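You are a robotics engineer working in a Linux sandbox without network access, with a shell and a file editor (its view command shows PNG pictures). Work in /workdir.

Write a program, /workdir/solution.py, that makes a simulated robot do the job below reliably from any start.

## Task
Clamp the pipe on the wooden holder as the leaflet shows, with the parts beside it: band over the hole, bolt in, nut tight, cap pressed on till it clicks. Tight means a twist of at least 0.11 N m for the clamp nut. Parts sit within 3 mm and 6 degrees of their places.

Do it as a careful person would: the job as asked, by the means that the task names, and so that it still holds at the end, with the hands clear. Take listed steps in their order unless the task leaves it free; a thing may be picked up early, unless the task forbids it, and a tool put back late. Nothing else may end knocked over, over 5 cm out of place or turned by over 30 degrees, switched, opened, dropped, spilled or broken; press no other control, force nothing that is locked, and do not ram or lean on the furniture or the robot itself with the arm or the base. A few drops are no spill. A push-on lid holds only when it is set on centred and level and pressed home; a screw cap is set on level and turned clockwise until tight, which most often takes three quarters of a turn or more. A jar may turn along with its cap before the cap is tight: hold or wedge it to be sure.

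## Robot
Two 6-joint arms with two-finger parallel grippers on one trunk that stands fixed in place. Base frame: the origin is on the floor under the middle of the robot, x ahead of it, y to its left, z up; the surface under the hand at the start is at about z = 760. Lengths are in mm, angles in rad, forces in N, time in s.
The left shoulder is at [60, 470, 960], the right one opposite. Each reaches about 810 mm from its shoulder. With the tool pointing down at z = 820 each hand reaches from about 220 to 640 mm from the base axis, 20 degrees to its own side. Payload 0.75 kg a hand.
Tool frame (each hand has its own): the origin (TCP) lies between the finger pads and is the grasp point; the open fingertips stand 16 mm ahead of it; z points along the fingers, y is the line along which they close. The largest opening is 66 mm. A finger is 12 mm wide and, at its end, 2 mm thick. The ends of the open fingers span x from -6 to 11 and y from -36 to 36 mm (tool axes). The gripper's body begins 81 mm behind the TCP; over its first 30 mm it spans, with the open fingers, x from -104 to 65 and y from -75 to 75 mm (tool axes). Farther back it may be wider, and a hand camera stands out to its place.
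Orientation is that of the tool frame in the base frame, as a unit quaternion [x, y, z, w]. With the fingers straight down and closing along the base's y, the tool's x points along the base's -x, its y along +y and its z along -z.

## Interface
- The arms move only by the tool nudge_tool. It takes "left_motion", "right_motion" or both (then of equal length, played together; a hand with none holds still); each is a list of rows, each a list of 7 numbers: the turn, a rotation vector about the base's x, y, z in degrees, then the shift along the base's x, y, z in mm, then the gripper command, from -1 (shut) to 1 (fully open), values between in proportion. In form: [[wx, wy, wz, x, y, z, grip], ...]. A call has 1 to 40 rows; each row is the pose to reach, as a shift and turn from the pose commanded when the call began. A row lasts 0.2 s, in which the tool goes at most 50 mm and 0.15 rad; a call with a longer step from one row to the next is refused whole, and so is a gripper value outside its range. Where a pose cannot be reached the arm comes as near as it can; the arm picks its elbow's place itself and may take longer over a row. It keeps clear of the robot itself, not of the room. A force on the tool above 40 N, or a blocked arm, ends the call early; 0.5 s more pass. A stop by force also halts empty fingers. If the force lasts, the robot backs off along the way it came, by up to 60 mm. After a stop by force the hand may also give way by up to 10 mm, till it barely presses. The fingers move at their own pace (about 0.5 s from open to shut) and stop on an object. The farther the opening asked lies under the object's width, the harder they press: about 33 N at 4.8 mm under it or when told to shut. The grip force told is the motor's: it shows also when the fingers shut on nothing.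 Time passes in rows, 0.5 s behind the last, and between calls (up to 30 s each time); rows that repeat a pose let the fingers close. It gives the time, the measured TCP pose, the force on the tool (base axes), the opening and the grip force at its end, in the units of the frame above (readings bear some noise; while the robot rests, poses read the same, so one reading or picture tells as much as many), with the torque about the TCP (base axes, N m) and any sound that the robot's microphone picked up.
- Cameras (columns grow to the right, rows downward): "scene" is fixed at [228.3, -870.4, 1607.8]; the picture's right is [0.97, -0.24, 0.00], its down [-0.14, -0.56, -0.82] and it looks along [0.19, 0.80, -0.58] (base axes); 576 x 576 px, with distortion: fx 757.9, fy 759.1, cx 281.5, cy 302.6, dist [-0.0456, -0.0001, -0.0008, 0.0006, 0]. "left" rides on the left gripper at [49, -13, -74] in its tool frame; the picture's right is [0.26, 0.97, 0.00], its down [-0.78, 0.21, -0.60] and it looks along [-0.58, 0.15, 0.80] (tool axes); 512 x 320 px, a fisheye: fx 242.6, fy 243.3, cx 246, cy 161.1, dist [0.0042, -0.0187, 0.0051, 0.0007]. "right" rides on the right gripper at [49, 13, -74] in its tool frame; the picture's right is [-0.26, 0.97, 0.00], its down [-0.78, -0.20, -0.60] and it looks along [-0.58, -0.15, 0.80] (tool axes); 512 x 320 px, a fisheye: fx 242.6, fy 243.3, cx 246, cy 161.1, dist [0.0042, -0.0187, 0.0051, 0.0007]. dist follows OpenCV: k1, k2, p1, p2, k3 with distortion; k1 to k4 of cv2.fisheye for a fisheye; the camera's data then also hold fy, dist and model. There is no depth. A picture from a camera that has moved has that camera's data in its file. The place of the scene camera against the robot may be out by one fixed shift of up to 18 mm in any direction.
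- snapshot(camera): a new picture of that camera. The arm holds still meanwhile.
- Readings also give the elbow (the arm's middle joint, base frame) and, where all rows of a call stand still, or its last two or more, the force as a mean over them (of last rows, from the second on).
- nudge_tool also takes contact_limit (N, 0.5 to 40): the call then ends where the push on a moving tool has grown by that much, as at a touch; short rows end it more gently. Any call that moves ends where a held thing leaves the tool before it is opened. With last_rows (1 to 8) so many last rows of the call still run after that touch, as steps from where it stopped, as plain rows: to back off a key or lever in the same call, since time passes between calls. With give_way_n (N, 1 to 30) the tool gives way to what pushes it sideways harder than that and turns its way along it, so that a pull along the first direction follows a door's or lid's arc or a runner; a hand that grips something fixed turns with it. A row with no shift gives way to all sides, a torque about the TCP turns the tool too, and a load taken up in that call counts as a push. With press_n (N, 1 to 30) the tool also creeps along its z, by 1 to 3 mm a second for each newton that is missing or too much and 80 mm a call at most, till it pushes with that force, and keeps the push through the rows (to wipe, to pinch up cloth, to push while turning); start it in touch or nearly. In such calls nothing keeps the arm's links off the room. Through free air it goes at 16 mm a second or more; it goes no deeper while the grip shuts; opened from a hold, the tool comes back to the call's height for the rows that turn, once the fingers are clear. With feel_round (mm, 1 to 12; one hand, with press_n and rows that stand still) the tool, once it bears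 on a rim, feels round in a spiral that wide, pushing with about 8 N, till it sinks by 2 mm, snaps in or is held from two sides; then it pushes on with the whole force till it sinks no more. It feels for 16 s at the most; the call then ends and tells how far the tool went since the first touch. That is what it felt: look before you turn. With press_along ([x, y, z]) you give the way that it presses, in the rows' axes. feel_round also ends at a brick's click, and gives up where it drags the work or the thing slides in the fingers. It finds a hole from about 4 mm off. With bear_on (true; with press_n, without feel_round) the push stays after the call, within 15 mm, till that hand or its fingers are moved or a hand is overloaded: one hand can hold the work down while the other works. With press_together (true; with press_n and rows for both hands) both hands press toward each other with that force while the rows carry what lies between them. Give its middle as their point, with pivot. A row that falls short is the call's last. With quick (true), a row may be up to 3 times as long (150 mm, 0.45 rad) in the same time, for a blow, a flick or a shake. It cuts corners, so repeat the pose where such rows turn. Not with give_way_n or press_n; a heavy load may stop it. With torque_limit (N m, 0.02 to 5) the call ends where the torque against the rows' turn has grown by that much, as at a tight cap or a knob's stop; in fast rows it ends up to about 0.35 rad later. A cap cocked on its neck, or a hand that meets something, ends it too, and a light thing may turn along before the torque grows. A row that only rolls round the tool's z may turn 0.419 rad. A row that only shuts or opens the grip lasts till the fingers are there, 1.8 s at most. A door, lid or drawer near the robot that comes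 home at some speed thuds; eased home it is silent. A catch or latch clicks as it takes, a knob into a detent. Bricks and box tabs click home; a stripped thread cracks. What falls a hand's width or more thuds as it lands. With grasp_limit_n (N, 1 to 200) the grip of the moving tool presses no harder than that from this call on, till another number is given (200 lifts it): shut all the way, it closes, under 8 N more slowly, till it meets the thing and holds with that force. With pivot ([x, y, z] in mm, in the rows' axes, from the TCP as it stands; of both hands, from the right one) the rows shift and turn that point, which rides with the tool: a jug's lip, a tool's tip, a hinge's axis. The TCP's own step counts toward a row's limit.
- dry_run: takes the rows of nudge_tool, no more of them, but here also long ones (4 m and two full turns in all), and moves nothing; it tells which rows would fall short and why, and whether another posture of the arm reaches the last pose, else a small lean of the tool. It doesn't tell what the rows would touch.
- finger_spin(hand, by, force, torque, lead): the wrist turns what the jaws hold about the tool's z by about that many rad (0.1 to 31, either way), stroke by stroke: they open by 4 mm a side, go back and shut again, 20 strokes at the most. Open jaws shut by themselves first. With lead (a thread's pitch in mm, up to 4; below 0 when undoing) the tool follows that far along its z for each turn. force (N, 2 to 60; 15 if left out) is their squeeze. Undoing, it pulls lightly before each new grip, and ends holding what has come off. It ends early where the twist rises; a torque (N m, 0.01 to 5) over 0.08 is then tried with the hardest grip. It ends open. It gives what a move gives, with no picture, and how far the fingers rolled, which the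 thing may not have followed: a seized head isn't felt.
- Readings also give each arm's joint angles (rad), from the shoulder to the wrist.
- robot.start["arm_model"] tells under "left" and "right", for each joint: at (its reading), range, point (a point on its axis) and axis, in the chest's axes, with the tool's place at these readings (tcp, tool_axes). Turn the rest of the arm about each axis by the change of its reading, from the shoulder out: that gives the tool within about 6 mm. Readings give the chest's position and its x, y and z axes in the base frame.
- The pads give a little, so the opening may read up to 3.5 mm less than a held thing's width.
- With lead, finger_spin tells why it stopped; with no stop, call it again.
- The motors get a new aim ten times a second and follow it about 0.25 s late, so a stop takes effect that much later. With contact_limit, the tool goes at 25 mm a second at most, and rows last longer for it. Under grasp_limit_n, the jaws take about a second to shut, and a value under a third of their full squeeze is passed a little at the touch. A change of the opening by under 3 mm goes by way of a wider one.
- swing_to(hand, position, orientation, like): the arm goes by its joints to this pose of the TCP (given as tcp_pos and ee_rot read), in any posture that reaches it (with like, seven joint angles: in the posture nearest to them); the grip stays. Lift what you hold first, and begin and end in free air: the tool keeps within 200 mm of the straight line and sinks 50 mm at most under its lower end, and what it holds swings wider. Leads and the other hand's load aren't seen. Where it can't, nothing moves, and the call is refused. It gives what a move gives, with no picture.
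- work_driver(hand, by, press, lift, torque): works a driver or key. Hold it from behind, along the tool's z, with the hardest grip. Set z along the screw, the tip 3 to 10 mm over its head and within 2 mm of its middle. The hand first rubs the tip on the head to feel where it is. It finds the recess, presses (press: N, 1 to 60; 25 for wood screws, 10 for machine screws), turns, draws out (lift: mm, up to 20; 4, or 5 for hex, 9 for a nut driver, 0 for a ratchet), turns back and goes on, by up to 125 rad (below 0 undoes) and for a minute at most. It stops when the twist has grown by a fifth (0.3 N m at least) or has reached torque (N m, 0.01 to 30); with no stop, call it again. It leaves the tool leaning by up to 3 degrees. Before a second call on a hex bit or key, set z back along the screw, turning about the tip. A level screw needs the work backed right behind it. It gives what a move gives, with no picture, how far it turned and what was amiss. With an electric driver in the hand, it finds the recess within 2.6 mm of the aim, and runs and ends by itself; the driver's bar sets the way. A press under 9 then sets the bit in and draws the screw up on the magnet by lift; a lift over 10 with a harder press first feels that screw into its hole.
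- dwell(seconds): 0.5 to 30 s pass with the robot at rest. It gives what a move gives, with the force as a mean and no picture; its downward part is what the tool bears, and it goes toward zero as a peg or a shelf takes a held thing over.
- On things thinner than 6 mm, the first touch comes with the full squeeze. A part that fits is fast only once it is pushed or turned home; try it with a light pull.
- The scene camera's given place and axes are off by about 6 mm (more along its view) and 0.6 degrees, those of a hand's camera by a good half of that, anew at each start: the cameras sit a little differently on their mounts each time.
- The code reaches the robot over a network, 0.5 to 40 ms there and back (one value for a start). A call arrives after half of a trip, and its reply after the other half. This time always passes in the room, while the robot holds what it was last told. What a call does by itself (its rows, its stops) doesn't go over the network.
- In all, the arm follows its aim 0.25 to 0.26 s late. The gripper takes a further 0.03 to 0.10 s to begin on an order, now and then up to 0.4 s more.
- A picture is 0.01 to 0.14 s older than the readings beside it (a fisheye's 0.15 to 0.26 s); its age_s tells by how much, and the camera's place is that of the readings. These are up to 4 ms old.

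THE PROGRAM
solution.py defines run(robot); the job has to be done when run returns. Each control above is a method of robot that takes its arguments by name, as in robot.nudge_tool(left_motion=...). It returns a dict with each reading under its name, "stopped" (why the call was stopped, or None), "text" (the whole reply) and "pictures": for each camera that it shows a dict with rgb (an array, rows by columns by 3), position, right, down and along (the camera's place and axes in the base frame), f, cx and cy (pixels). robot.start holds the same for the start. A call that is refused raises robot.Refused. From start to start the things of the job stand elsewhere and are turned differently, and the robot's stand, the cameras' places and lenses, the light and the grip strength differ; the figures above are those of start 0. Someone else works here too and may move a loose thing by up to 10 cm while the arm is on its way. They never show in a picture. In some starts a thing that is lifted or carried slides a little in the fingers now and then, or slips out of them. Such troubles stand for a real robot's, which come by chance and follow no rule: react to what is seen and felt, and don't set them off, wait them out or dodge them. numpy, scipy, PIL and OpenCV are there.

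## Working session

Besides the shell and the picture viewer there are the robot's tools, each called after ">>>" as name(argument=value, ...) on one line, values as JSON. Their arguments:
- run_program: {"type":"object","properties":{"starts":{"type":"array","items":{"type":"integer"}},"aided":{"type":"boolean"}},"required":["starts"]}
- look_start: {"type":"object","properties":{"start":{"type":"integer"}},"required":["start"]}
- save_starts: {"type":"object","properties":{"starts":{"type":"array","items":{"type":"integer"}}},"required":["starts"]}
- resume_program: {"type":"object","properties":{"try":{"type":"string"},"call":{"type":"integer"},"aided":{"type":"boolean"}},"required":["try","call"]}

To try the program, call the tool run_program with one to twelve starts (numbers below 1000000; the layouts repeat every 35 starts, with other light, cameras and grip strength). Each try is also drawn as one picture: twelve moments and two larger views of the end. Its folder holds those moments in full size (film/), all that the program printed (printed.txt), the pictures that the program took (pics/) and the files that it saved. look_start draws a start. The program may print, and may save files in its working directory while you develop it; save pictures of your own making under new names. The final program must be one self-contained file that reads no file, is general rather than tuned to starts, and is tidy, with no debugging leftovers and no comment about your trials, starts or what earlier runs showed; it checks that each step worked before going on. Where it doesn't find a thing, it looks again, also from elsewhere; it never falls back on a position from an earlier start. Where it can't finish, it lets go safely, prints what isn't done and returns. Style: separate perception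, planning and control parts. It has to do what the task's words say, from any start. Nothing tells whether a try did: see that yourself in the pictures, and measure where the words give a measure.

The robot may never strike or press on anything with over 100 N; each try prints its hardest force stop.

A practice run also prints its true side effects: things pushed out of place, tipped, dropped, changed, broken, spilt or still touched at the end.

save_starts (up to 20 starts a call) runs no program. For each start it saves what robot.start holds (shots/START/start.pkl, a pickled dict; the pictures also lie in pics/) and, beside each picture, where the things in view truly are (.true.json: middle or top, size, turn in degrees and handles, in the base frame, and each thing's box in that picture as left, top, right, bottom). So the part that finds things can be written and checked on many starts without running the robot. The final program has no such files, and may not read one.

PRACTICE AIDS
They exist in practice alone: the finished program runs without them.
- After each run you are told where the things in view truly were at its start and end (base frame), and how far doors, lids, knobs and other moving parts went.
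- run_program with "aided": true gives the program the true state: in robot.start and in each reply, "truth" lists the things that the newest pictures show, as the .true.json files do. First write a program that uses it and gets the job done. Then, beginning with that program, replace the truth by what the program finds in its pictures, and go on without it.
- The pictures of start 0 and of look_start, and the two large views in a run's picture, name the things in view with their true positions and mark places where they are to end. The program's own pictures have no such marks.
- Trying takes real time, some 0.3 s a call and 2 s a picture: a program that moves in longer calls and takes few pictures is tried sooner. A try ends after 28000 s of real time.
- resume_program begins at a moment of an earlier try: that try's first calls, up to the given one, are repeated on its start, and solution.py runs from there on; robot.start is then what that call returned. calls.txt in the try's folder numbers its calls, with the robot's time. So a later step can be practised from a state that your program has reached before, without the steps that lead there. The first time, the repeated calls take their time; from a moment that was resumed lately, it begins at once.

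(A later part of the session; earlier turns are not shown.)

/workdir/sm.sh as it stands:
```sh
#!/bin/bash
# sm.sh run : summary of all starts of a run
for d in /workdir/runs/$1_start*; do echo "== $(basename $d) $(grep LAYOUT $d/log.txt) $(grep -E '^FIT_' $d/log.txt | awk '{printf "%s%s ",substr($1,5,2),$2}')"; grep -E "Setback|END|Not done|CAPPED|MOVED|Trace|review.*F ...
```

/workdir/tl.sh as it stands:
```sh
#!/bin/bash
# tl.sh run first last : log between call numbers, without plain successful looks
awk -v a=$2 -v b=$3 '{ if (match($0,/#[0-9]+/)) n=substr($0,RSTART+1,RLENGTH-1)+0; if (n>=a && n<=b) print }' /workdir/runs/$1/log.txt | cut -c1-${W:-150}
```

>>> run_program(starts=[140,141,142,143,144,145,146,147,148,149], aided=true)

```text
start 140: the program ran to its end; ended at 841 s after 434 calls; force stops 0; side effects: none; picture: runs/030_start140/film.png
truly, at the start (base frame, mm): steel band clamp middle [640.0, -91.0, 773.0], turned -96.0 degrees; short carriage bolt middle [359.0, 30.0, 775.0], turned -17.0 degrees; clamp nut middle [435.0, 17.0, 764.0], turned 83.0 degrees; white end cap middle [399.0, -59.0, 773.0], turned -124.0 degrees; tall socket middle [406.0, 157.0, 792.0], turned -107.0 degrees
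truly, at the end (base frame, mm): steel band clamp middle [500.0, 111.0, 810.0], turned -90.0 degrees; short carriage bolt middle [482.0, 111.0, 813.0], turned -6.0 degrees; clamp nut middle [482.0, 111.0, 821.0], turned 55.0 degrees; white end cap middle [516.0, 36.0, 810.0], turned 180.0 degrees; spare repair clamp sprung half middle [426.0, -581.0, 990.0], turned to 16.4 degrees (shut 0.0, open 60.0); spare repair clamp middle [420.0, -582.0, 965.0], turned -80.0 degrees; tall socket middle [406.0, 157.0, 792.0], turned -107.0 degrees; steel parts dish middle [620.0, -590.0, 981.0], turned -90.0 degrees
truly, parts that move: spare repair clamp sprung half turns from 0 (shut) to 60 (open) degrees: 16.4 at the start, 16.4 to 16.4 on the way, 16.4 at the end; hose connector release collar slides from 0 (shut) to 4 (open) mm: -0 at the start, -0 to -0 on the way, -0 at the end; red supply valve lever turns from 0 (shut) to 90 (open) degrees: 0 at the start, 0 to 0 on the way, 0 at the end; blue bleed cock turns from 0 (shut) to 90 (open) degrees: 0 at the start, 0 to 0 on the way, 0 at the end

start 141: the program ran to its end; ended at 796 s after 438 calls; force stops 0; side effects: none; picture: runs/030_start141/film.png
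truly, at the start (base frame, mm): steel band clamp middle [538.0, -51.0, 773.0], turned -117.0 degrees; short carriage bolt middle [448.0, -21.0, 775.0], turned 52.0 degrees; clamp nut middle [425.0, 73.0, 764.0], turned -29.0 degrees; white end cap middle [518.0, -222.0, 773.0], turned -159.0 degrees; tall socket middle [441.0, 191.0, 792.0], turned -64.0 degrees; clamp leaflet middle [683.0, 225.0, 854.0], turned -94.0 degrees; spare repair clamp sprung half middle [426.0, -581.0, 990.0], turned to 16.4 degrees (shut 0.0, open 60.0); spare repair clamp middle [420.0, -582.0, 965.0], turned -80.0 degrees
truly, at the end (base frame, mm): steel band clamp middle [500.0, 111.0, 810.0], turned -90.0 degrees; short carriage bolt middle [482.0, 111.0, 813.0], turned 84.0 degrees; clamp nut middle [482.0, 111.0, 821.0], turned -67.0 degrees; white end cap middle [516.0, 36.0, 810.0], turned 180.0 degrees; spare repair clamp sprung half middle [426.0, -581.0, 990.0], turned to 16.4 degrees (shut 0.0, open 60.0); spare repair clamp middle [420.0, -582.0, 965.0], turned -80.0 degrees; tall socket middle [441.0, 191.0, 792.0], turned -64.0 degrees; carriage bolt middle [389.0, -697.0, 968.0], turned 120.0 degrees; 3/8 inch hex nut middle [388.0, -694.0, 968.0], turned 120.0 degrees; steel parts dish middle [620.0, -590.0, 981.0], turned -90.0 degrees
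truly, parts that move: spare repair clamp sprung half turns from 0 (shut) to 60 (open) degrees: 16.4 at the start, 16.4 to 16.4 on the way, 16.4 at the end; blue bleed cock turns from 0 (shut) to 90 (open) degrees: 0 at the start, 0 to 0 on the way, 0 at the end; hose connector release collar slides from 0 (shut) to 4 (open) mm: -0 at the start, -0 to -0 on the way, -0 at the end; red supply valve lever turns from 0 (shut) to 90 (open) degrees: 0 at the start, 0 to 0 on the way, 0 at the end

start 142: the program ran to its end; ended at 1102 s after 759 calls; force stops 0; side effects: none; picture: runs/030_start142/film.png
truly, at the start (base frame, mm): steel band clamp middle [517.0, -202.0, 773.0], turned -128.0 degrees; short carriage bolt middle [435.0, -69.0, 775.0], turned 64.0 degrees; clamp nut middle [357.0, -28.0, 764.0], turned -120.0 degrees; white end cap middle [369.0, -178.0, 773.0], turned -124.0 degrees; tall socket middle [382.0, 36.0, 792.0], turned -97.0 degrees; clamp leaflet middle [676.0, 50.0, 854.0], turned -99.0 degrees
truly, at the end (base frame, mm): steel band clamp middle [500.0, 10.0, 810.0], turned -90.0 degrees; short carriage bolt middle [482.0, 10.0, 813.0], turned -7.0 degrees; clamp nut middle [482.0, 10.0, 821.0], turned 172.0 degrees; white end cap middle [516.0, -64.0, 810.0], turned 0.0 degrees; tall socket middle [382.0, 36.0, 792.0], turned -97.0 degrees
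truly, parts that move: spare repair clamp sprung half turns from 0 (shut) to 60 (open) degrees: 16.4 at the start, 16.4 to 16.4 on the way, 16.4 at the end

start 143: the program ran to its end; ended at 762 s after 398 calls; force stops 0; side effects: none; picture: runs/030_start143/film.png
truly, at the start (base frame, mm): steel band clamp middle [550.0, -48.0, 773.0], turned -96.0 degrees; short carriage bolt middle [443.0, -62.0, 775.0], turned 81.0 degrees; clamp nut middle [437.0, 184.0, 764.0], turned -159.0 degrees; white end cap middle [498.0, -138.0, 773.0], turned 119.0 degrees; tall socket middle [373.0, 174.0, 792.0], turned -74.0 degrees; spare repair clamp sprung half middle [426.0, -581.0, 990.0], turned to 16.4 degrees (shut 0.0, open 60.0); spare repair clamp middle [420.0, -582.0, 965.0], turned -80.0 degrees
truly, at the end (base frame, mm): steel band clamp middle [500.0, 110.0, 810.0], turned -90.0 degrees; short carriage bolt middle [482.0, 110.0, 813.0], turned 84.0 degrees; clamp nut middle [482.0, 110.0, 821.0], turned 172.0 degrees; white end cap middle [516.0, 36.0, 810.0], turned 0.0 degrees; spare repair clamp sprung half middle [426.0, -581.0, 990.0], turned to 16.4 degrees (shut 0.0, open 60.0); spare repair clamp middle [420.0, -582.0, 965.0], turned -80.0 degrees; tall socket middle [373.0, 174.0, 792.0], turned -74.0 degrees; steel parts dish middle [620.0, -590.0, 981.0], turned -90.0 degrees
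truly, parts that move: spare repair clamp sprung half turns from 0 (shut) to 60 (open) degrees: 16.4 at the start, 16.4 to 16.4 on the way, 16.4 at the end; hose connector release collar slides from 0 (shut) to 4 (open) mm: -0 at the start, -0 to -0 on the way, -0 at the end

start 144: the program ran to its end; ended at 769 s after 414 calls; force stops 0; side effects: none; picture: runs/030_start144/film.png
truly, at the start (base frame, mm): steel band clamp middle [592.0, -29.0, 773.0], turned -84.0 degrees; short carriage bolt middle [436.0, 192.0, 775.0], turned 98.0 degrees; clamp nut middle [488.0, 262.0, 764.0], turned 39.0 degrees; white end cap middle [515.0, -24.0, 773.0], turned 130.0 degrees; 3/8 inch hex nut middle [438.0, -594.0, 968.0], turned 120.0 degrees; carriage bolt middle [440.0, -597.0, 968.0], turned 120.0 degrees; small 7/16 inch socket middle [550.0, -630.0, 974.0], turned -90.0 degrees; sanding block middle [430.0, -810.0, 975.0], turned -82.0 degrees; large 3/4 inch socket middle [550.0, -690.0, 974.0], turned -50.0 degrees; spare repair clamp sprung half middle [476.0, -481.0, 990.0], turned to 16.4 degrees (shut 0.0, open 60.0); top tool cabinet drawer middle [456.0, -720.0, 872.0], slid to 0.0 (shut 0.0, open 375.0); spare repair clamp middle [470.0, -482.0, 965.0], turned -80.0 degrees; second tool cabinet drawer middle [456.0, -720.0, 779.0], slid to 0.0 (shut 0.0, open 375.0); marker pen middle [420.0, -950.0, 969.0], turned -20.0 degrees; torch middle [580.0, -880.0, 982.0], turned -105.0 degrees; steel parts dish middle [670.0, -490.0, 981.0], turned -90.0 degrees
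truly, at the end (base frame, mm): steel band clamp middle [550.0, 209.0, 810.0], turned -90.0 degrees; short carriage bolt middle [532.0, 209.0, 813.0], turned 83.0 degrees; clamp nut middle [532.0, 209.0, 821.0], turned -9.0 degrees; white end cap middle [566.0, 136.0, 810.0], turned 0.0 degrees; spare repair clamp sprung half middle [476.0, -481.0, 990.0], turned to 16.4 degrees (shut 0.0, open 60.0); spare repair clamp middle [470.0, -482.0, 965.0], turned -80.0 degrees; tall socket middle [449.0, 315.0, 792.0], turned -108.0 degrees; carriage bolt middle [440.0, -597.0, 968.0], turned 120.0 degrees; 3/8 inch hex nut middle [438.0, -594.0, 968.0], turned 120.0 degrees; small 7/16 inch socket middle [550.0, -630.0, 974.0], turned -90.0 degrees; steel parts dish middle [670.0, -490.0, 981.0], turned -90.0 degrees
truly, parts that move: spare repair clamp sprung half turns from 0 (shut) to 60 (open) degrees: 16.4 at the start, 16.4 to 16.4 on the way, 16.4 at the end; top tool cabinet drawer slides from 0 (shut) to 375 (open) mm: 0 at the start, 0 to 0 on the way, 0 at the end; second tool cabinet drawer slides from 0 (shut) to 375 (open) mm: 0 at the start, 0 to 0 on the way, 0 at the end

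start 145: the program ran to its end; ended at 830 s after 608 calls; force stops 0; side effects: none; picture: runs/030_start145/film.png
truly, at the start (base frame, mm): steel band clamp middle [486.0, -145.0, 773.0], turned -110.0 degrees; short carriage bolt middle [389.0, -84.0, 775.0], turned 154.0 degrees; clamp nut middle [299.0, -135.0, 764.0], turned -53.0 degrees; white end cap middle [417.0, -271.0, 773.0], turned 161.0 degrees; tall socket middle [385.0, -18.0, 792.0], turned -80.0 degrees; spare repair clamp sprung half middle [376.0, -681.0, 990.0], turned to 16.4 degrees (shut 0.0, open 60.0); spare repair clamp middle [370.0, -682.0, 965.0], turned -80.0 degrees; clamp leaflet middle [633.0, -19.0, 854.0], turned -91.0 degrees; steel parts dish middle [570.0, -690.0, 981.0], turned -90.0 degrees; carriage bolt middle [339.0, -797.0, 968.0], turned 120.0 degrees; 3/8 inch hex nut middle [338.0, -794.0, 968.0], turned 120.0 degrees; small 7/16 inch socket middle [450.0, -830.0, 974.0], turned -90.0 degrees
truly, at the end (base frame, mm): steel band clamp middle [450.0, 9.0, 810.0], turned -90.0 degrees; short carriage bolt middle [432.0, 9.0, 813.0], turned 174.0 degrees; clamp nut middle [432.0, 9.0, 821.0], turned -68.0 degrees; white end cap middle [466.0, -64.0, 810.0], turned 180.0 degrees; spare repair clamp sprung half middle [376.0, -681.0, 990.0], turned to 16.4 degrees (shut 0.0, open 60.0); spare repair clamp middle [370.0, -682.0, 965.0], turned -80.0 degrees; tall socket middle [385.0, -18.0, 792.0], turned -80.0 degrees
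truly, parts that move: spare repair clamp sprung half turns from 0 (shut) to 60 (open) degrees: 16.4 at the start, 16.4 to 16.4 on the way, 16.4 at the end

start 146: the program ran to its end; ended at 1470 s after 762 calls; force stops 0; side effects: none; picture: runs/030_start146/film.png
truly, at the start (base frame, mm): steel band clamp middle [569.0, -204.0, 773.0], turned -89.0 degrees; short carriage bolt middle [396.0, -206.0, 775.0], turned 85.0 degrees; clamp nut middle [393.0, 32.0, 764.0], turned -132.0 degrees; white end cap middle [474.0, -239.0, 773.0], turned 20.0 degrees; tall socket middle [356.0, -14.0, 792.0], turned -106.0 degrees; clamp leaflet middle [614.0, 88.0, 854.0], turned -81.0 degrees
truly, at the end (base frame, mm): steel band clamp middle [450.0, -41.0, 810.0], turned -90.0 degrees; short carriage bolt middle [432.0, -41.0, 813.0], turned 84.0 degrees; clamp nut middle [432.0, -41.0, 821.0], turned 161.0 degrees; white end cap middle [466.0, -114.0, 810.0], turned -180.0 degrees; tall socket middle [356.0, -14.0, 792.0], turned -106.0 degrees; spare repair clamp sprung half middle [376.0, -731.0, 990.0], turned to 16.4 degrees (shut 0.0, open 60.0); spare repair clamp middle [370.0, -732.0, 965.0], turned -80.0 degrees
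truly, parts that move: spare repair clamp sprung half turns from 0 (shut) to 60 (open) degrees: 16.4 at the start, 16.4 to 16.4 on the way, 16.4 at the end; red supply valve lever turns from 0 (shut) to 90 (open) degrees: 0 at the start, 0 to 0 on the way, 0 at the end; blue bleed cock turns from 0 (shut) to 90 (open) degrees: 0 at the start, 0 to 0 on the way, 0 at the end; hose connector release collar slides from 0 (shut) to 4 (open) mm: -0 at the start, -0 to -0 on the way, -0 at the end; gauge needle turns from 0 (shut) to 270 (open) degrees: -0 at the start, -0 to -0 on the way, -0 at the end

start 147: the program ran to its end; ended at 1276 s after 753 calls; force stops 0; side effects: none; picture: runs/030_start147/film.png
truly, at the start (base frame, mm): steel band clamp middle [573.0, -161.0, 773.0], turned -100.0 degrees; short carriage bolt middle [350.0, -61.0, 775.0], turned -99.0 degrees; clamp nut middle [375.0, 74.0, 764.0], turned 118.0 degrees; white end cap middle [389.0, -252.0, 773.0], turned 98.0 degrees; tall socket middle [358.0, 144.0, 792.0], turned -120.0 degrees; clamp leaflet middle [605.0, 150.0, 854.0], turned -94.0 degrees
truly, at the end (base frame, mm): steel band clamp middle [450.0, 9.0, 810.0], turned -90.0 degrees; short carriage bolt middle [430.0, 9.0, 813.0], turned -99.0 degrees; clamp nut middle [430.0, 9.0, 821.0], turned 81.0 degrees; white end cap middle [466.0, -64.0, 810.0], turned 180.0 degrees; tall socket middle [358.0, 144.0, 792.0], turned -120.0 degrees; spare repair clamp sprung half middle [376.0, -681.0, 990.0], turned to 16.4 degrees (shut 0.0, open 60.0); spare repair clamp middle [370.0, -682.0, 965.0], turned -80.0 degrees; clamp leaflet middle [605.0, 150.0, 854.0], turned -94.0 degrees
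truly, parts that move: spare repair clamp sprung half turns from 0 (shut) to 60 (open) degrees: 16.4 at the start, 16.4 to 16.4 on the way, 16.4 at the end; red supply valve lever turns from 0 (shut) to 90 (open) degrees: 0 at the start, 0 to 0 on the way, 0 at the end; blue bleed cock turns from 0 (shut) to 90 (open) degrees: 0 at the start, 0 to 0 on the way, 0 at the end; hose connector release collar slides from 0 (shut) to 4 (open) mm: -0 at the start, -0 to -0 on the way, -0 at the end; gauge needle turns from 0 (shut) to 270 (open) degrees: -0 at the start, -0 to -0 on the way, -0 at the end

start 148: the program ran to its end; ended at 2587 s after 1200 calls; force stops 0; side effects: none; picture: runs/030_start148/film.png
truly, at the start (base frame, mm): steel band clamp middle [570.0, -87.0, 773.0], turned -78.0 degrees; short carriage bolt middle [374.0, 14.0, 775.0], turned 40.0 degrees; clamp nut middle [429.0, -68.0, 764.0], turned 140.0 degrees; white end cap middle [483.0, -275.0, 773.0], turned -179.0 degrees; tall socket middle [299.0, 93.0, 792.0], turned -64.0 degrees; clamp leaflet middle [635.0, 149.0, 854.0], turned -70.0 degrees
truly, at the end (base frame, mm): steel band clamp middle [450.0, 62.0, 808.0], turned -90.0 degrees; short carriage bolt middle [317.0, 181.0, 768.0], turned 87.0 degrees; clamp nut middle [429.0, -68.0, 764.0], turned 140.0 degrees; white end cap middle [483.0, -275.0, 773.0], turned -179.0 degrees; tall socket middle [299.0, 93.0, 792.0], turned -64.0 degrees; carriage bolt middle [339.0, -747.0, 968.0], turned 120.0 degrees; steel parts dish middle [570.0, -640.0, 981.0], turned -90.0 degrees; 3/8 inch hex nut middle [338.0, -744.0, 968.0], turned 120.0 degrees; clamp leaflet middle [635.0, 149.0, 854.0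], turned -70.0 degrees
truly, parts that move: spare repair clamp sprung half turns from 0 (shut) to 60 (open) degrees: 16.4 at the start, 16.4 to 16.4 on the way, 16.4 at the end; blue bleed cock turns from 0 (shut) to 90 (open) degrees: 0 at the start, 0 to 0 on the way, 0 at the end; hose connector release collar slides from 0 (shut) to 4 (open) mm: -0 at the start, -0 to -0 on the way, -0 at the end; red supply valve lever turns from 0 (shut) to 90 (open) degrees: 0 at the start, 0 to 0 on the way, 0 at the end

start 149: the program ran to its end; ended at 707 s after 389 calls; force stops 0; side effects: none; picture: runs/030_start149/film.png
truly, at the start (base frame, mm): steel band clamp middle [552.0, -46.0, 773.0], turned -70.0 degrees; short carriage bolt middle [446.0, -15.0, 775.0], turned 129.0 degrees; clamp nut middle [431.0, 134.0, 764.0], turned 159.0 degrees; white end cap middle [480.0, -223.0, 773.0], turned 1.0 degrees; tall socket middle [445.0, 232.0, 792.0], turned -117.0 degrees; clamp leaflet middle [675.0, 219.0, 854.0], turned -68.0 degrees
truly, at the end (base frame, mm): steel band clamp middle [500.0, 109.0, 810.0], turned -90.0 degrees; short carriage bolt middle [482.0, 109.0, 813.0], turned 174.0 degrees; clamp nut middle [482.0, 109.0, 821.0], turned 113.0 degrees; white end cap middle [516.0, 36.0, 810.0], turned 0.0 degrees; spare repair clamp sprung half middle [426.0, -581.0, 990.0], turned to 16.4 degrees (shut 0.0, open 60.0); spare repair clamp middle [420.0, -582.0, 965.0], turned -80.0 degrees; tall socket middle [445.0, 232.0, 792.0], turned -117.0 degrees; steel parts dish middle [620.0, -590.0, 981.0], turned -90.0 degrees
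truly, parts that move: spare repair clamp sprung half turns from 0 (shut) to 60 (open) degrees: 16.4 at the start, 16.4 to 16.4 on the way, 16.4 at the end
```

```bash
cd /workdir && cp tmp/solution_028_good.py solution.py; ./sm.sh 030 | cut -c1-200
```

```text
== 030_start140 LAYOUT 0 [517.3, 109.7] BA#54 BO#159 NU#246 CA#391 
  #391 review {'band': np.True_, 'bolt': np.True_, 'nut': np.False_}
END calls 434 wall 1218 cpu 32 mem 208 {'nudge_tool': (291, 1048), 'snapshot': (143, 138)}
== 030_start141 LAYOUT 1 [517.3, 109.7] BA#53 BO#137 NU#221 CA#389 
  #389 review {'band': np.True_, 'bolt': np.True_, 'nut': np.False_}
END calls 438 wall 1230 cpu 31 mem 218 {'nudge_tool': (303, 1068), 'snapshot': (135, 133)}
== 030_start142 LAYOUT 2 [517.3, 9.700000000000003] BA#56 BO#123 NU#197 CA#715 
END calls 759 wall 1636 cpu 42 mem 222 {'nudge_tool': (571, 1424), 'snapshot': (188, 171)}
== 030_start143 LAYOUT 3 [517.3, 109.7] BA#33 BO#107 NU#203 CA#356 
  MOVED bolt [443.0, -62.0, 775.0] -> [344.0, -58.0, 775.0] 77.0 0 at #109
  #356 review {'band': np.True_, 'bolt': np.True_, 'nut': np.False_}
END calls 398 wall 1089 cpu 32 mem 191 {'nudge_tool': (268, 929), 'snapshot': (130, 128)}
== 030_start144 LAYOUT 4 [567.3, 209.7] BA#31 BO#112 NU#189 CA#348 
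END calls 414 wall 1194 cpu 30 mem 192 {'nudge_tool': (278, 1028), 'snapshot': (136, 136)}
== 030_start145 LAYOUT 5 [467.29999999999995, 9.700000000000003] BA#30 BO#77 NU#156 CA#568 
END calls 608 wall 1273 cpu 40 mem 190 {'nudge_tool': (437, 1073), 'snapshot': (171, 160)}
== 030_start146 LAYOUT 6 [467.29999999999995, -40.3] BA#47 BO#94 NU#170 NU#319 NU#511 CA#722 
  MOVED nut [393.0, 32.0, 764.0] -> [370.0, 87.0, 764.0] -132.0 0 at #238
Setback: the nut was not found.
Setback: the fingers did not find the nut.
END calls 762 wall 1888 cpu 72 mem 266 {'nudge_tool': (509, 1583), 'snapshot': (253, 233)}
== 030_start147 LAYOUT 7 [467.29999999999995, 9.700000000000003] BA#54 BA#93 BO#145 BO#249 NU#327 NU#649 CA#713 
Setback: the band slipped out of the fingers.
  #93 review {'band': np.False_}
Setback: the bolt did not get under the lug.
  MOVED nut [375.0, 74.0, 764.0] -> [373.0, 23.0, 764.0] 127.0 0 at #330
  MOVED nut [373.0, 18.0, 764.0] -> [373.0, -11.0, 764.0] 128.0 0 at #332
  #642 review {'band': np.True_, 'bolt': np.True_, 'nut': np.False_}
Setback: the tight nut is not in its place.
  #649 review {'band': np.True_, 'bolt': np.True_, 'nut': np.False_}
  #713 review {'band': np.True_, 'bolt': np.True_, 'nut': np.False_}
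END calls 753 wall 1667 cpu 56 mem 219 {'nudge_tool': (528, 1409), 'snapshot': (225, 204)}
== 030_start148 LAYOUT 8 [467.29999999999995, 59.7] BA#31 BA#58 BO#109 BO#184 BA#311 BO#335 BO#662 BO#986 
Setback: the band slipped out of the fingers.
  #58 review {'band': np.False_}
Setback: the bolt slipped out of the fingers.
  #184 review {'band': np.True_, 'bolt': np.False_}
Setback: the band has fallen off the block.
Setback: the bolt did not get into the right hand.
  #662 review {'band': np.True_, 'bolt': np.False_}
Setback: the bolt did not get into the right hand.
  #986 review {'band': np.True_, 'bolt': np.False_}
CAPPED
END calls 1200 wall 2221 cpu 64 mem 194 {'nudge_tool': (880, 1891), 'snapshot': (320, 269)}
== 030_start149 LAYOUT 9 [517.3, 109.7] BA#31 BO#110 NU#191 CA#343 
END calls 389 wall 1043 cpu 31 mem 191 {'nudge_tool': (266, 892), 'snapshot': (123, 121)}
```

```bash
cd /workdir && W=150 ./tl.sh 030_start148 140 470 | grep -v "holder ok" | grep -v "band ok" | grep -v -E "settle . True|INSPECT|inspect" | head -190
```

```text
  #140 l bolt ok 0.38 n68 d0.7/0 (-92.8 -44.9 0.6) t0 y-51 E(0.6 0.8 0.6) T t0 y40
  #142 l bolt ok 0.39 n68 d0.5/0 (-92.8 -44.9 0.7) t0 y-51 E(0.6 0.8 0.7) T t0 y40
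  #145 l bolt ok 0.38 n66 d2.0/0 (-92.7 -45.1 0.7) t0 y-51 E(0.7 0.7 0.7) T t0 y40
  #148 step l (-2.3 1.1 -1.5)(0.5 1.0 -0.0) F(-8 10 2) tip(-93.3 -45.8 24.0)
  #151 set_gap l 0.1 f 19.5
LOCATE bolt #153 t346
  #156 l bolt ok 0.52 n69 d1.0/0 (-92.7 -45.0 0.7) t0 y-51 E(0.6 0.8 0.7) T t0 y40
  #158 l bolt ok 0.49 n69 d0.5/0 (-92.8 -45.0 0.7) t0 y-51 E(0.6 0.8 0.7) T t0 y40
  #160 l bolt ok 0.54 n68 d0.5/0 (-92.8 -45.0 0.7) t0 y-51 E(0.5 0.7 0.7) T t0 y40
  #160 plan bolt ('left', 0, False)
PICK left bolt #160 t361
  #163 l bolt ok 0.45 n68 d0.5/0 (-92.8 -45.0 0.7) t0 y-51 E(0.5 0.7 0.7) T t0 y40
  #165 l bolt ok 0.42 n68 d0.6/0 (-92.8 -45.0 0.7) t0 y-51 E(0.5 0.8 0.7) T t0 y40
  #168 l bolt ok 0.46 n68 d0.4/0 (-92.9 -44.9 0.7) t0 y-51 E(0.5 0.8 0.7) T t0 y40
  #169 step l (0.6 -1.9 2.0)(-0.3 0.3 -0.0) F(0 -2 3) tip(-90.6 -48.7 27.5)
  #172 set_gap l 7.6 f 24.1
  #174 l bolt ok 0.49 n29 d1.7/1 (-92.8 -46.6 36.4) t1 y-51 E(1.5 0.4 -0.6) T t1 y40 slip(2 -0 0 -0 -1 0)
  #175 nudge_tool: stopped in row 18 (left hand): the held thing left the tool; the commanded pose is now the measured one
Setback: the bolt slipped out of the fingers.
FREE_HANDS  #175 t389
TAKE_STOCK bolt #177 t395
  #180 l bolt ok 0.20 n55 d0.9/1 (-39.7 1.2 37.7) t1 y-0 E(56.5 -30.8 37.7) T t0 y81
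  #182 l bolt ok 0.18 n51 d0.3/0 (-35.2 1.0 38.1) t0 y0 E(61.2 -31.4 38.1) T t0 y81
  #184 l bolt NO 0.13 n58 d0.0/0 (-45.8 0.1 38.0) t0 y0 E(50.5 -32.2 38.0) T t0 y81
  #184 review {'band': np.True_, 'bolt': np.False_}
FIT_BOLT  #184 t412
LOCATE bolt #184 t412
  #198 find bolt 0.76 ('(-95 31 1)', 'T', '(-96 32 15)') n6
  #201 l bolt ok 0.45 n69 d2.0/8 (-94.8 33.3 0.6) t0 y-10 E(1.5 0.9 0.6) T t0 y81
  #203 l bolt ok 0.48 n68 d1.4/2 (-95.3 32.8 0.6) t0 y-12 E(1.0 0.4 0.6) T t0 y81
  #205 l bolt ok 0.45 n69 d0.7/1 (-95.2 32.7 0.6) t0 y-11 E(1.1 0.4 0.6) T t0 y81
  #205 plan bolt ('left', 0, False)
PICK left bolt #205 t477
  #208 l bolt ok 0.41 n67 d0.9/1 (-95.2 32.6 0.6) t0 y-12 E(1.1 0.3 0.6) T t0 y81
  #210 l bolt ok 0.42 n68 d0.8/1 (-95.3 32.6 0.7) t0 y-11 E(1.0 0.3 0.7) T t0 y81
  #213 l bolt ok 0.47 n68 d0.3/0 (-95.4 32.6 0.7) t0 y-11 E(1.0 0.3 0.7) T t0 y81
  #214 step l (-0.2 -0.3 0.2)(0.1 0.4 -0.3) F(-2 3 2) tip(-93.0 31.8 25.7)
  #219 set_gap l 0.1 f 19.0
LOCATE bolt #221 t498
  #224 l bolt ok 0.46 n69 d0.9/0 (-95.3 32.7 0.7) t0 y-11 E(1.1 0.4 0.7) T t0 y81
  #226 l bolt ok 0.45 n68 d1.0/0 (-95.4 32.7 0.7) t0 y-11 E(0.9 0.4 0.7) T t0 y81
  #228 l bolt ok 0.47 n69 d0.5/0 (-95.4 32.8 0.7) t0 y-11 E(0.9 0.5 0.7) T t0 y81
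  #228 plan bolt ('left', 0, False)
PICK left bolt #228 t520
  #231 l bolt ok 0.48 n68 d0.9/1 (-95.5 32.7 0.7) t0 y-12 E(0.9 0.4 0.7) T t0 y81
  #233 l bolt ok 0.48 n68 d0.5/0 (-95.5 32.7 0.7) t0 y-12 E(0.8 0.4 0.7) T t0 y81
  #236 l bolt ok 0.44 n66 d0.7/0 (-95.5 32.7 0.8) t0 y-12 E(0.9 0.4 0.8) T t0 y81
  #238 step l (-2.2 1.6 -0.9)(0.5 0.5 -0.4) F(-5 6 2) tip(-95.2 33.9 24.7)
  #240 set_gap l 7.8 f 23.7
  #242 l bolt ok 0.49 n33 d1.0/3 (-95.2 33.1 35.9) t3 y-12 E(0.4 -0.1 0.8) T t1 y86 slip(0 1 -0 0 -3 -0)
  #244 l bolt ok 0.47 n34 d0.2/1 (-42.6 27.9 82.5) t1 y90 E(1.5 -0.4 1.5) T t3 y-172 slip(0 1 -0 -0 -3 -0)
SHOVE_BAND  #245 t563
  #246 line l (-0.8 -0.4 0.0)(-0.2 -0.0 -0.4) F(1 -2 3) tip(-41.8 30.5 69.9)
  #247 l bolt ok 0.47 n34 d0.4/1 (-41.8 28.0 45.4) t1 y90 E(1.6 -0.3 1.4) T t3 y-172 slip(0 1 0 1 -3 -0)
  #248 r bolt ok 0.42 n59 d1.1/1 (-41.9 28.1 44.3) t1 y90 E(1.4 -0.0 0.3) T t3 y-172 slip(0 1 -1 0 -3 -0)
  #250 line l (0.9 1.9 0.2)(-0.1 -0.2 -0.6) F(-8 11 1) tip(-40.1 -9.3 68.7)
  #251 l bolt NO 0.22 n28 d0.0/0 (-39.9 -11.8 43.3) t0 y89 E(1.4 -10.0 -1.7) T t38 y-172 slip(0 1 -1 0 -3 -0)
  #252 r bolt NO 0.20 n62 d0.0/0 (-39.9 -11.8 43.3) t0 y89 E(1.4 -10.0 -1.7) T t38 y-172 slip(0 1 -1 0 -3 -0)
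  #251 l bolt NO 0.22 n27 d0.0/0 (-39.9 -11.8 43.3) t0 y89 E(1.4 -10.0 -1.7) T t38 y-172 slip(0 1 -1 0 -3 -0)
  #252 r bolt ok 0.36 n60 d6.1/5 (-42.6 -9.9 48.4) t5 y89 E(-0.9 -9.4 3.4) T t38 y-172 slip(2 4 4 2 -8 -0)
  #253 step l (0.6 1.7 -0.7)(-0.3 0.2 -0.5) F(-4 6 3) tip(-40.4 -28.3 62.8)
  #254 step l (0.7 -0.4 -0.1)(-1.2 0.2 -0.3) F(8 -7 -1) tip(-40.8 -31.9 63.3)
  #255 step l (0.3 -0.8 -1.4)(-0.4 0.2 -0.5) F(5 -5 -1) tip(-41.2 -28.4 62.1)
  #256 step l (0.9 0.2 -1.3)(-1.2 -0.1 -0.2) F(4 -4 -0) tip(-39.8 -31.2 62.1)
  #257 l bolt NO 0.27 n16 d0.0/0 (-40.0 -33.4 41.5) t1 y90 E(1.3 -14.4 -2.5) T t68 y-176 slip(2 1 4 0 -8 -0)
  #258 r bolt ok 0.27 n64 d4.2/6 (-39.5 -30.2 38.8) t7 y90 E(2.3 -9.7 -5.3) T t68 y-176 slip(6 1 2 2 -2 -0)
  #259 step l (-0.6 3.1 -0.6)(-2.4 -1.6 -0.1) F(-9 12 -1) tip(-41.6 -38.9 64.8)
  #260 step l (-1.6 1.8 -2.1)(-3.4 -1.5 -0.3) F(3 -4 -2) tip(-42.7 -42.3 63.3)
  #261 step l (-1.0 0.9 0.6)(-1.4 -0.9 -0.6) F(-9 12 0) tip(-41.5 -39.3 66.0)
  #262 step l (-1.4 2.3 -0.8)(-2.2 -0.8 -0.4) F(-4 5 -2) tip(-42.0 -41.7 64.7)
  #263 l bolt NO 0.28 n9 d0.0/0 (-41.4 -38.1 42.2) t2 y90 E(1.7 -7.8 -5.8) T t73 y-178 slip(6 1 2 0 -2 -0)
  #264 r bolt ok 0.28 n60 d1.1/2 (-41.1 -38.7 41.3) t2 y90 E(2.5 -8.5 -6.7) T t73 y-178 slip(5 1 2 2 -2 -0)
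  #265 step l (-0.9 1.1 -3.2)(-2.6 -0.9 -0.4) F(-1 0 -2) tip(-41.9 -42.8 62.9)
  #266 step l (0.1 -0.6 2.2)(-3.2 -1.4 -0.4) F(10 -13 -3) tip(-40.5 -44.6 68.3)
  #267 step l (-1.1 0.7 -0.5)(-2.5 -1.0 -0.4) F(4 -6 -1) tip(-42.6 -41.3 65.6)
  #268 step l (-0.5 1.4 -0.1)(-3.3 -1.5 -0.4) F(-3 5 -1) tip(-41.0 -44.2 66.0)
  #269 l bolt NO 0.33 n15 d0.0/0 (-40.3 -42.2 42.9) t4 y90 E(1.6 -8.7 -7.1) T t72 y-177 slip(5 1 2 0 -2 -0)
  #270 r bolt ok 0.25 n59 d0.8/1 (-40.1 -42.7 42.4) t4 y90 E(2.0 -9.1 -7.7) T t72 y-177 slip(5 1 1 1 -2 -0)
HOOK_BAND  #270 t615
  #271 line l (-1.1 -1.5 0.5)(-0.3 -0.4 -0.8) F(9 -10 -2) tip(-67.1 -16.1 68.2)
  #272 line l (-1.9 -0.5 -0.5)(-0.0 -0.1 -0.5) F(-7 8 1) tip(-62.9 -43.1 53.3)
  #273 l bolt NO 0.21 n27 d0.0/0 (-64.0 -40.7 29.4) t0 y89 E(0.3 -9.0 -6.6) T t71 y-177 slip(5 1 1 0 -2 -0)
  #274 r bolt NO 0.14 n65 d0.0/0 (-64.0 -40.7 29.4) t0 y89 E(0.3 -9.0 -6.6) T t71 y-177 slip(5 1 1 0 -2 -0)
  #273 l bolt NO 0.27 n24 d0.0/0 (-64.0 -40.7 29.4) t0 y89 E(0.3 -9.0 -6.6) T t71 y-177 slip(5 1 1 0 -2 -0)
  #274 r bolt NO 0.21 n70 d0.0/0 (-64.0 -40.7 29.4) t0 y89 E(0.3 -9.0 -6.6) T t71 y-177 slip(5 1 1 0 -2 -0)
  #281 settle l False n7 q2 0.96 (-0.4 -2.3 -1.0)(-0.0 -0.9 -0.4) F(6 -8 -0)
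  #282 step l (-3.3 -2.0 -0.9)(-1.4 -1.0 -0.5) F(4 -8 -0) tip(-53.3 -43.5 52.9)
  #283 l bolt ok 0.26 n23 d0.2/0 (-52.3 -40.1 29.4) t2 y90 E(1.8 -7.9 -6.6) T t70 y-177 slip(5 1 1 0 -2 -0)
  #284 r bolt NO 0.19 n64 d0.0/0 (-52.3 -40.1 29.4) t2 y90 E(1.8 -7.9 -6.6) T t70 y-177 slip(5 1 1 0 -2 -0)
  #285 step l (-3.9 -0.5 -3.3)(-1.1 -1.2 -0.6) F(-2 2 -3) tip(-53.0 -42.8 60.9)
  #286 l bolt ok 0.26 n21 d0.1/0 (-51.8 -40.3 37.2) t1 y89 E(1.4 -8.3 -6.8) T t71 y-177 slip(5 1 1 1 -2 -0)
  #287 r bolt NO 0.15 n64 d0.0/0 (-51.8 -40.3 37.2) t1 y89 E(1.4 -8.3 -6.8) T t71 y-177 slip(5 1 1 1 -2 -0)
  #288 step l (-9.0 -4.8 -0.4)(-1.1 -2.8 -0.9) F(-6 7 -1) tip(-50.5 -46.9 63.8)
  #289 l bolt NO 0.20 n19 d0.0/0 (-49.5 -44.2 39.9) t3 y89 E(2.1 -8.2 -7.1) T t73 y-175 slip(5 1 1 0 -2 -0)
  #290 r bolt NO 0.17 n62 d0.0/0 (-49.5 -44.2 39.9) t3 y89 E(2.1 -8.2 -7.1) T t73 y-175 slip(5 1 1 0 -2 -0)
  #291 line l (-0.2 -1.1 0.3)(-0.2 -0.0 -0.6) F(10 -12 -2) tip(-66.2 -41.2 66.0)
  #292 l holder NO 0.21 n20 d0.0/0 
  #292 l bolt NO 0.12 n27 d0.0/0 (-65.6 -38.4 41.9) t0 y89 E(2.7 -8.6 -8.1) T t74 y-175 slip(5 1 1 0 -2 -0)
  #293 r bolt NO 0.21 n66 d0.0/0 (-65.6 -38.4 41.9) t0 y89 E(2.7 -8.6 -8.1) T t74 y-175 slip(5 1 1 0 -2 -0)
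  #292 l bolt NO 0.30 n25 d0.0/0 (-65.6 -38.4 41.9) t0 y89 E(2.7 -8.6 -8.1) T t74 y-175 slip(5 1 1 0 -2 -0)
  #293 r bolt NO 0.21 n66 d0.0/0 (-65.6 -38.4 41.9) t0 y89 E(2.7 -8.6 -8.1) T t74 y-175 slip(5 1 1 0 -2 -0)
Setback: the band has fallen off the block.
FREE_HANDS  #293 t656
BACK_OUT  #293 t656
  #295 line l (0.4 -1.1 0.9)(-0.0 -0.0 -0.3) F(9 -12 -2) tip(-69.8 -41.6 65.5)
LAY_ASIDE left #295 t659
PUT_DOWN left #295 t659
  #298 l bolt NO 0.24 n23 d0.0/0 (-150.3 119.3 25.2) t0 y-1 E(-8.0 0.1 -5.8) T t71 y94 slip(5 1 1 0 -2 -0)
  #298 l bolt NO 0.27 n24 d0.0/0 (-150.3 119.3 25.2) t0 y-1 E(-8.0 0.1 -5.8) T t71 y94 slip(5 1 1 0 -2 -0)
  #299 line l (-0.2 1.2 -1.1)(0.3 0.2 -0.2) F(-1 1 3) tip(-152.9 121.8 30.1)
  #300 line l (-0.4 -0.7 0.1)(-0.2 0.2 -0.5) F(1 -1 2) tip(-153.3 121.1 22.3)
TAKE_STOCK bolt #304 t692
  #311 review {'band': np.True_}
FIT_BAND  #311 t706
  #311 plan band ('right', 18, False)
PICK right band #311 t706
  #321 step r (-1.1 -1.5 -2.6)(0.3 0.5 0.2) F(-6 -4 3) tip(0.5 -67.1 42.3)
  #323 set_gap r 31.2 f 23.5
  #325 line r (-1.0 3.3 1.1)(0.0 -1.2 0.1) F(-8 -8 0) tip(-1.4 -61.0 45.7)
  #328 line r (0.0 2.0 1.2)(-0.0 -0.4 0.0) F(-11 -13 1) tip(-1.3 -19.7 45.1)
  #330 l band NO 0.25 n192 d0.0/0 (-0.7 0.6 50.1) r0.5 y-0 E(0.6 -1.5 0.3) T t1 y0 slip(1 1 0 -4 -2 -0)
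LEAVE  #330 t754
FIT_BOLT  #335 t762
LOCATE bolt #335 t762
  #338 l bolt NO 0.21 n68 d0.0/0 (-150.4 121.4 0.6) t0 y-0 E(-0.1 0.1 7.6) T t103 y87
  #340 l bolt NO 0.22 n69 d0.0/0 (-150.4 121.4 0.6) t0 y-0 E(-0.1 0.1 7.6) T t103 y87
  #352 find bolt 0.55 ('(-135 123 11)', 'T', '(-150 121 8)') n6
  #354 l bolt ok 0.43 n67 d1.5/1 (-134.1 122.1 11.0) t101 y-180 E(1.5 0.8 -0.0) T t103 y87
  #356 l bolt ok 0.34 n69 d0.6/1 (-134.0 121.9 11.0) t101 y180 E(1.6 0.7 -0.0) T t103 y87
  #358 l bolt ok 0.37 n70 d0.6/0 (-134.2 121.8 11.0) t101 y180 E(1.4 0.6 -0.0) T t103 y87
  #358 plan bolt ('left', 17, '(-150 -89 1)')
PICK left bolt #358 t825
  #361 l bolt ok 0.29 n69 d1.4/0 (-134.3 122.0 11.0) t101 y180 E(1.3 0.8 -0.0) T t103 y87
  #362 nudge_tool: left hand out of reach, approached as far as the arm can: row 1 (row 1: the arm would meet the robot's body; short by 6.0 mm and 0.
  #363 l bolt ok 0.33 n69 d0.2/0 (-134.3 122.0 11.0) t101 y179 E(1.3 0.8 -0.0) T t103 y87
  #364 nudge_tool: left hand out of reach, approached as far as the arm can: row 4 (row 4: the arm would meet the robot's body; short by 7.0 mm and 0.
  #366 l bolt ok 0.39 n69 d1.7/0 (-134.4 122.0 10.9) t101 y179 E(1.2 0.8 -0.0) T t103 y87
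  #373 settle l False n7 q2 2.33 (-27.3 7.4 43.6)(1.3 3.5 -1.6) F(-1 -2 4)
  #374 nudge_tool: left hand out of reach, approached as far as the arm can: row 21 (row 21: the arm would meet the robot's body; short by 5.0 mm and 
  #374 step l (-32.4 10.8 43.8)(0.4 4.8 -3.0) F(-1 -1 2) tip(-184.6 133.1 48.2)
  #375 nudge_tool: left hand out of reach, approached as far as the arm can: row 11 (row 11: the arm would meet the robot's body; short by 3.0 mm and 
  #379 settle l False n5 q2 2.34 (-31.4 9.3 49.9)(1.2 4.1 -1.9) F(-0 -1 3)
  #380 set_gap l 0.0 f 19.3
LOCATE bolt #382 t883
  #385 l bolt ok 0.39 n68 d0.9/0 (-134.4 121.8 10.9) t101 y179 E(1.2 0.6 -0.1) T t103 y87
  #387 l bolt ok 0.33 n69 d0.9/0 (-134.3 121.7 10.9) t101 y179 E(1.3 0.5 -0.1) T t103 y87
  #389 l bolt ok 0.43 n68 d0.6/0 (-134.4 121.6 10.9) t101 y180 E(1.2 0.4 -0.1) T t103 y87
  #389 plan bolt ('left', 17, '(-150 -89 1)')
PICK left bolt #389 t900
  #392 l bolt ok 0.37 n69 d0.5/0 (-134.3 121.6 10.9) t101 y180 E(1.3 0.4 -0.1) T t103 y87
  #394 l bolt ok 0.39 n69 d0.4/0 (-134.3 121.6 10.9) t101 y180 E(1.3 0.4 -0.1) T t103 y87
  #397 l bolt ok 0.38 n69 d1.9/0 (-134.4 121.6 10.9) t101 y180 E(1.2 0.4 -0.1) T t103 y87
  #404 settle l False n7 q2 2.30 (-23.6 8.7 48.3)(2.8 3.2 -0.6) F(-2 5 4)
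  #405 step l (-31.6 10.8 45.0)(1.4 4.6 -2.2) F(-0 -2 2) tip(-183.8 132.7 49.3)
  #410 settle l False n5 q2 2.31 (-25.3 9.4 47.5)(2.7 3.0 -0.3) F(-3 5 3)
  #411 set_gap l 0.0 f 18.8
LOCATE bolt #413 t961
  #416 l bolt ok 0.39 n68 d1.0/0 (-134.3 121.5 10.9) t101 y180 E(1.3 0.3 -0.1) T t103 y87
  #418 l bolt ok 0.39 n69 d0.5/0 (-134.3 121.4 10.9) t101 y180 E(1.3 0.3 -0.1) T t103 y87
  #420 l bolt ok 0.43 n68 d0.3/0 (-134.3 121.4 10.9) t101 y180 E(1.3 0.2 -0.1) T t103 y87
  #420 plan bolt ('left', 17, '(-150 -89 1)')
PICK left bolt #420 t977
  #423 l bolt ok 0.33 n69 d0.6/0 (-134.2 121.4 10.9) t101 y180 E(1.4 0.2 -0.1) T t103 y87
  #425 l bolt ok 0.39 n69 d0.3/0 (-134.2 121.4 10.9) t101 y180 E(1.4 0.2 -0.1) T t103 y87
  #428 l bolt ok 0.36 n69 d0.8/0 (-134.2 121.4 10.9) t101 y180 E(1.4 0.2 -0.1) T t103 y87
  #435 settle l False n7 q2 2.31 (-23.1 9.4 49.0)(2.4 3.0 -0.6) F(-2 4 3)
  #436 step l (-30.9 11.8 46.1)(1.0 4.7 -2.2) F(-1 -2 3) tip(-182.9 133.4 50.4)
  #441 settle l False n5 q2 2.31 (-24.6 10.5 48.3)(2.8 3.0 -0.4) F(-3 4 3)
  #442 set_gap l 0.1 f 19.0
LOCATE bolt #444 t1036
  #455 find bolt 0.56 ('(-135 121 11)', 'T', '(-150 121 8)') n5
  #457 l bolt ok 0.41 n68 d0.9/0 (-133.8 121.3 11.2) t102 y180 E(1.9 0.1 0.1) T t103 y87
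  #459 l bolt ok 0.39 n69 d0.7/0 (-134.1 121.3 11.2) t102 y180 E(1.5 0.1 0.1) T t103 y87
  #461 l bolt ok 0.40 n73 d0.6/0 (-134.4 121.3 11.2) t102 y180 E(1.3 0.1 0.1) T t103 y87
  #461 plan bolt ('left', 17, '(-150 -89 1)')
PICK left bolt #461 t1076
  #464 l bolt ok 0.38 n69 d0.6/0 (-134.2 121.4 11.2) t102 y180 E(1.4 0.2 0.1) T t103 y87
  #466 l bolt ok 0.37 n69 d0.3/0 (-134.2 121.4 11.2) t102 y180 E(1.4 0.1 0.1) T t103 y87
  #469 l bolt ok 0.39 n69 d1.3/0 (-134.3 121.4 11.2) t102 y180 E(1.3 0.1 0.1) T t103 y87
```

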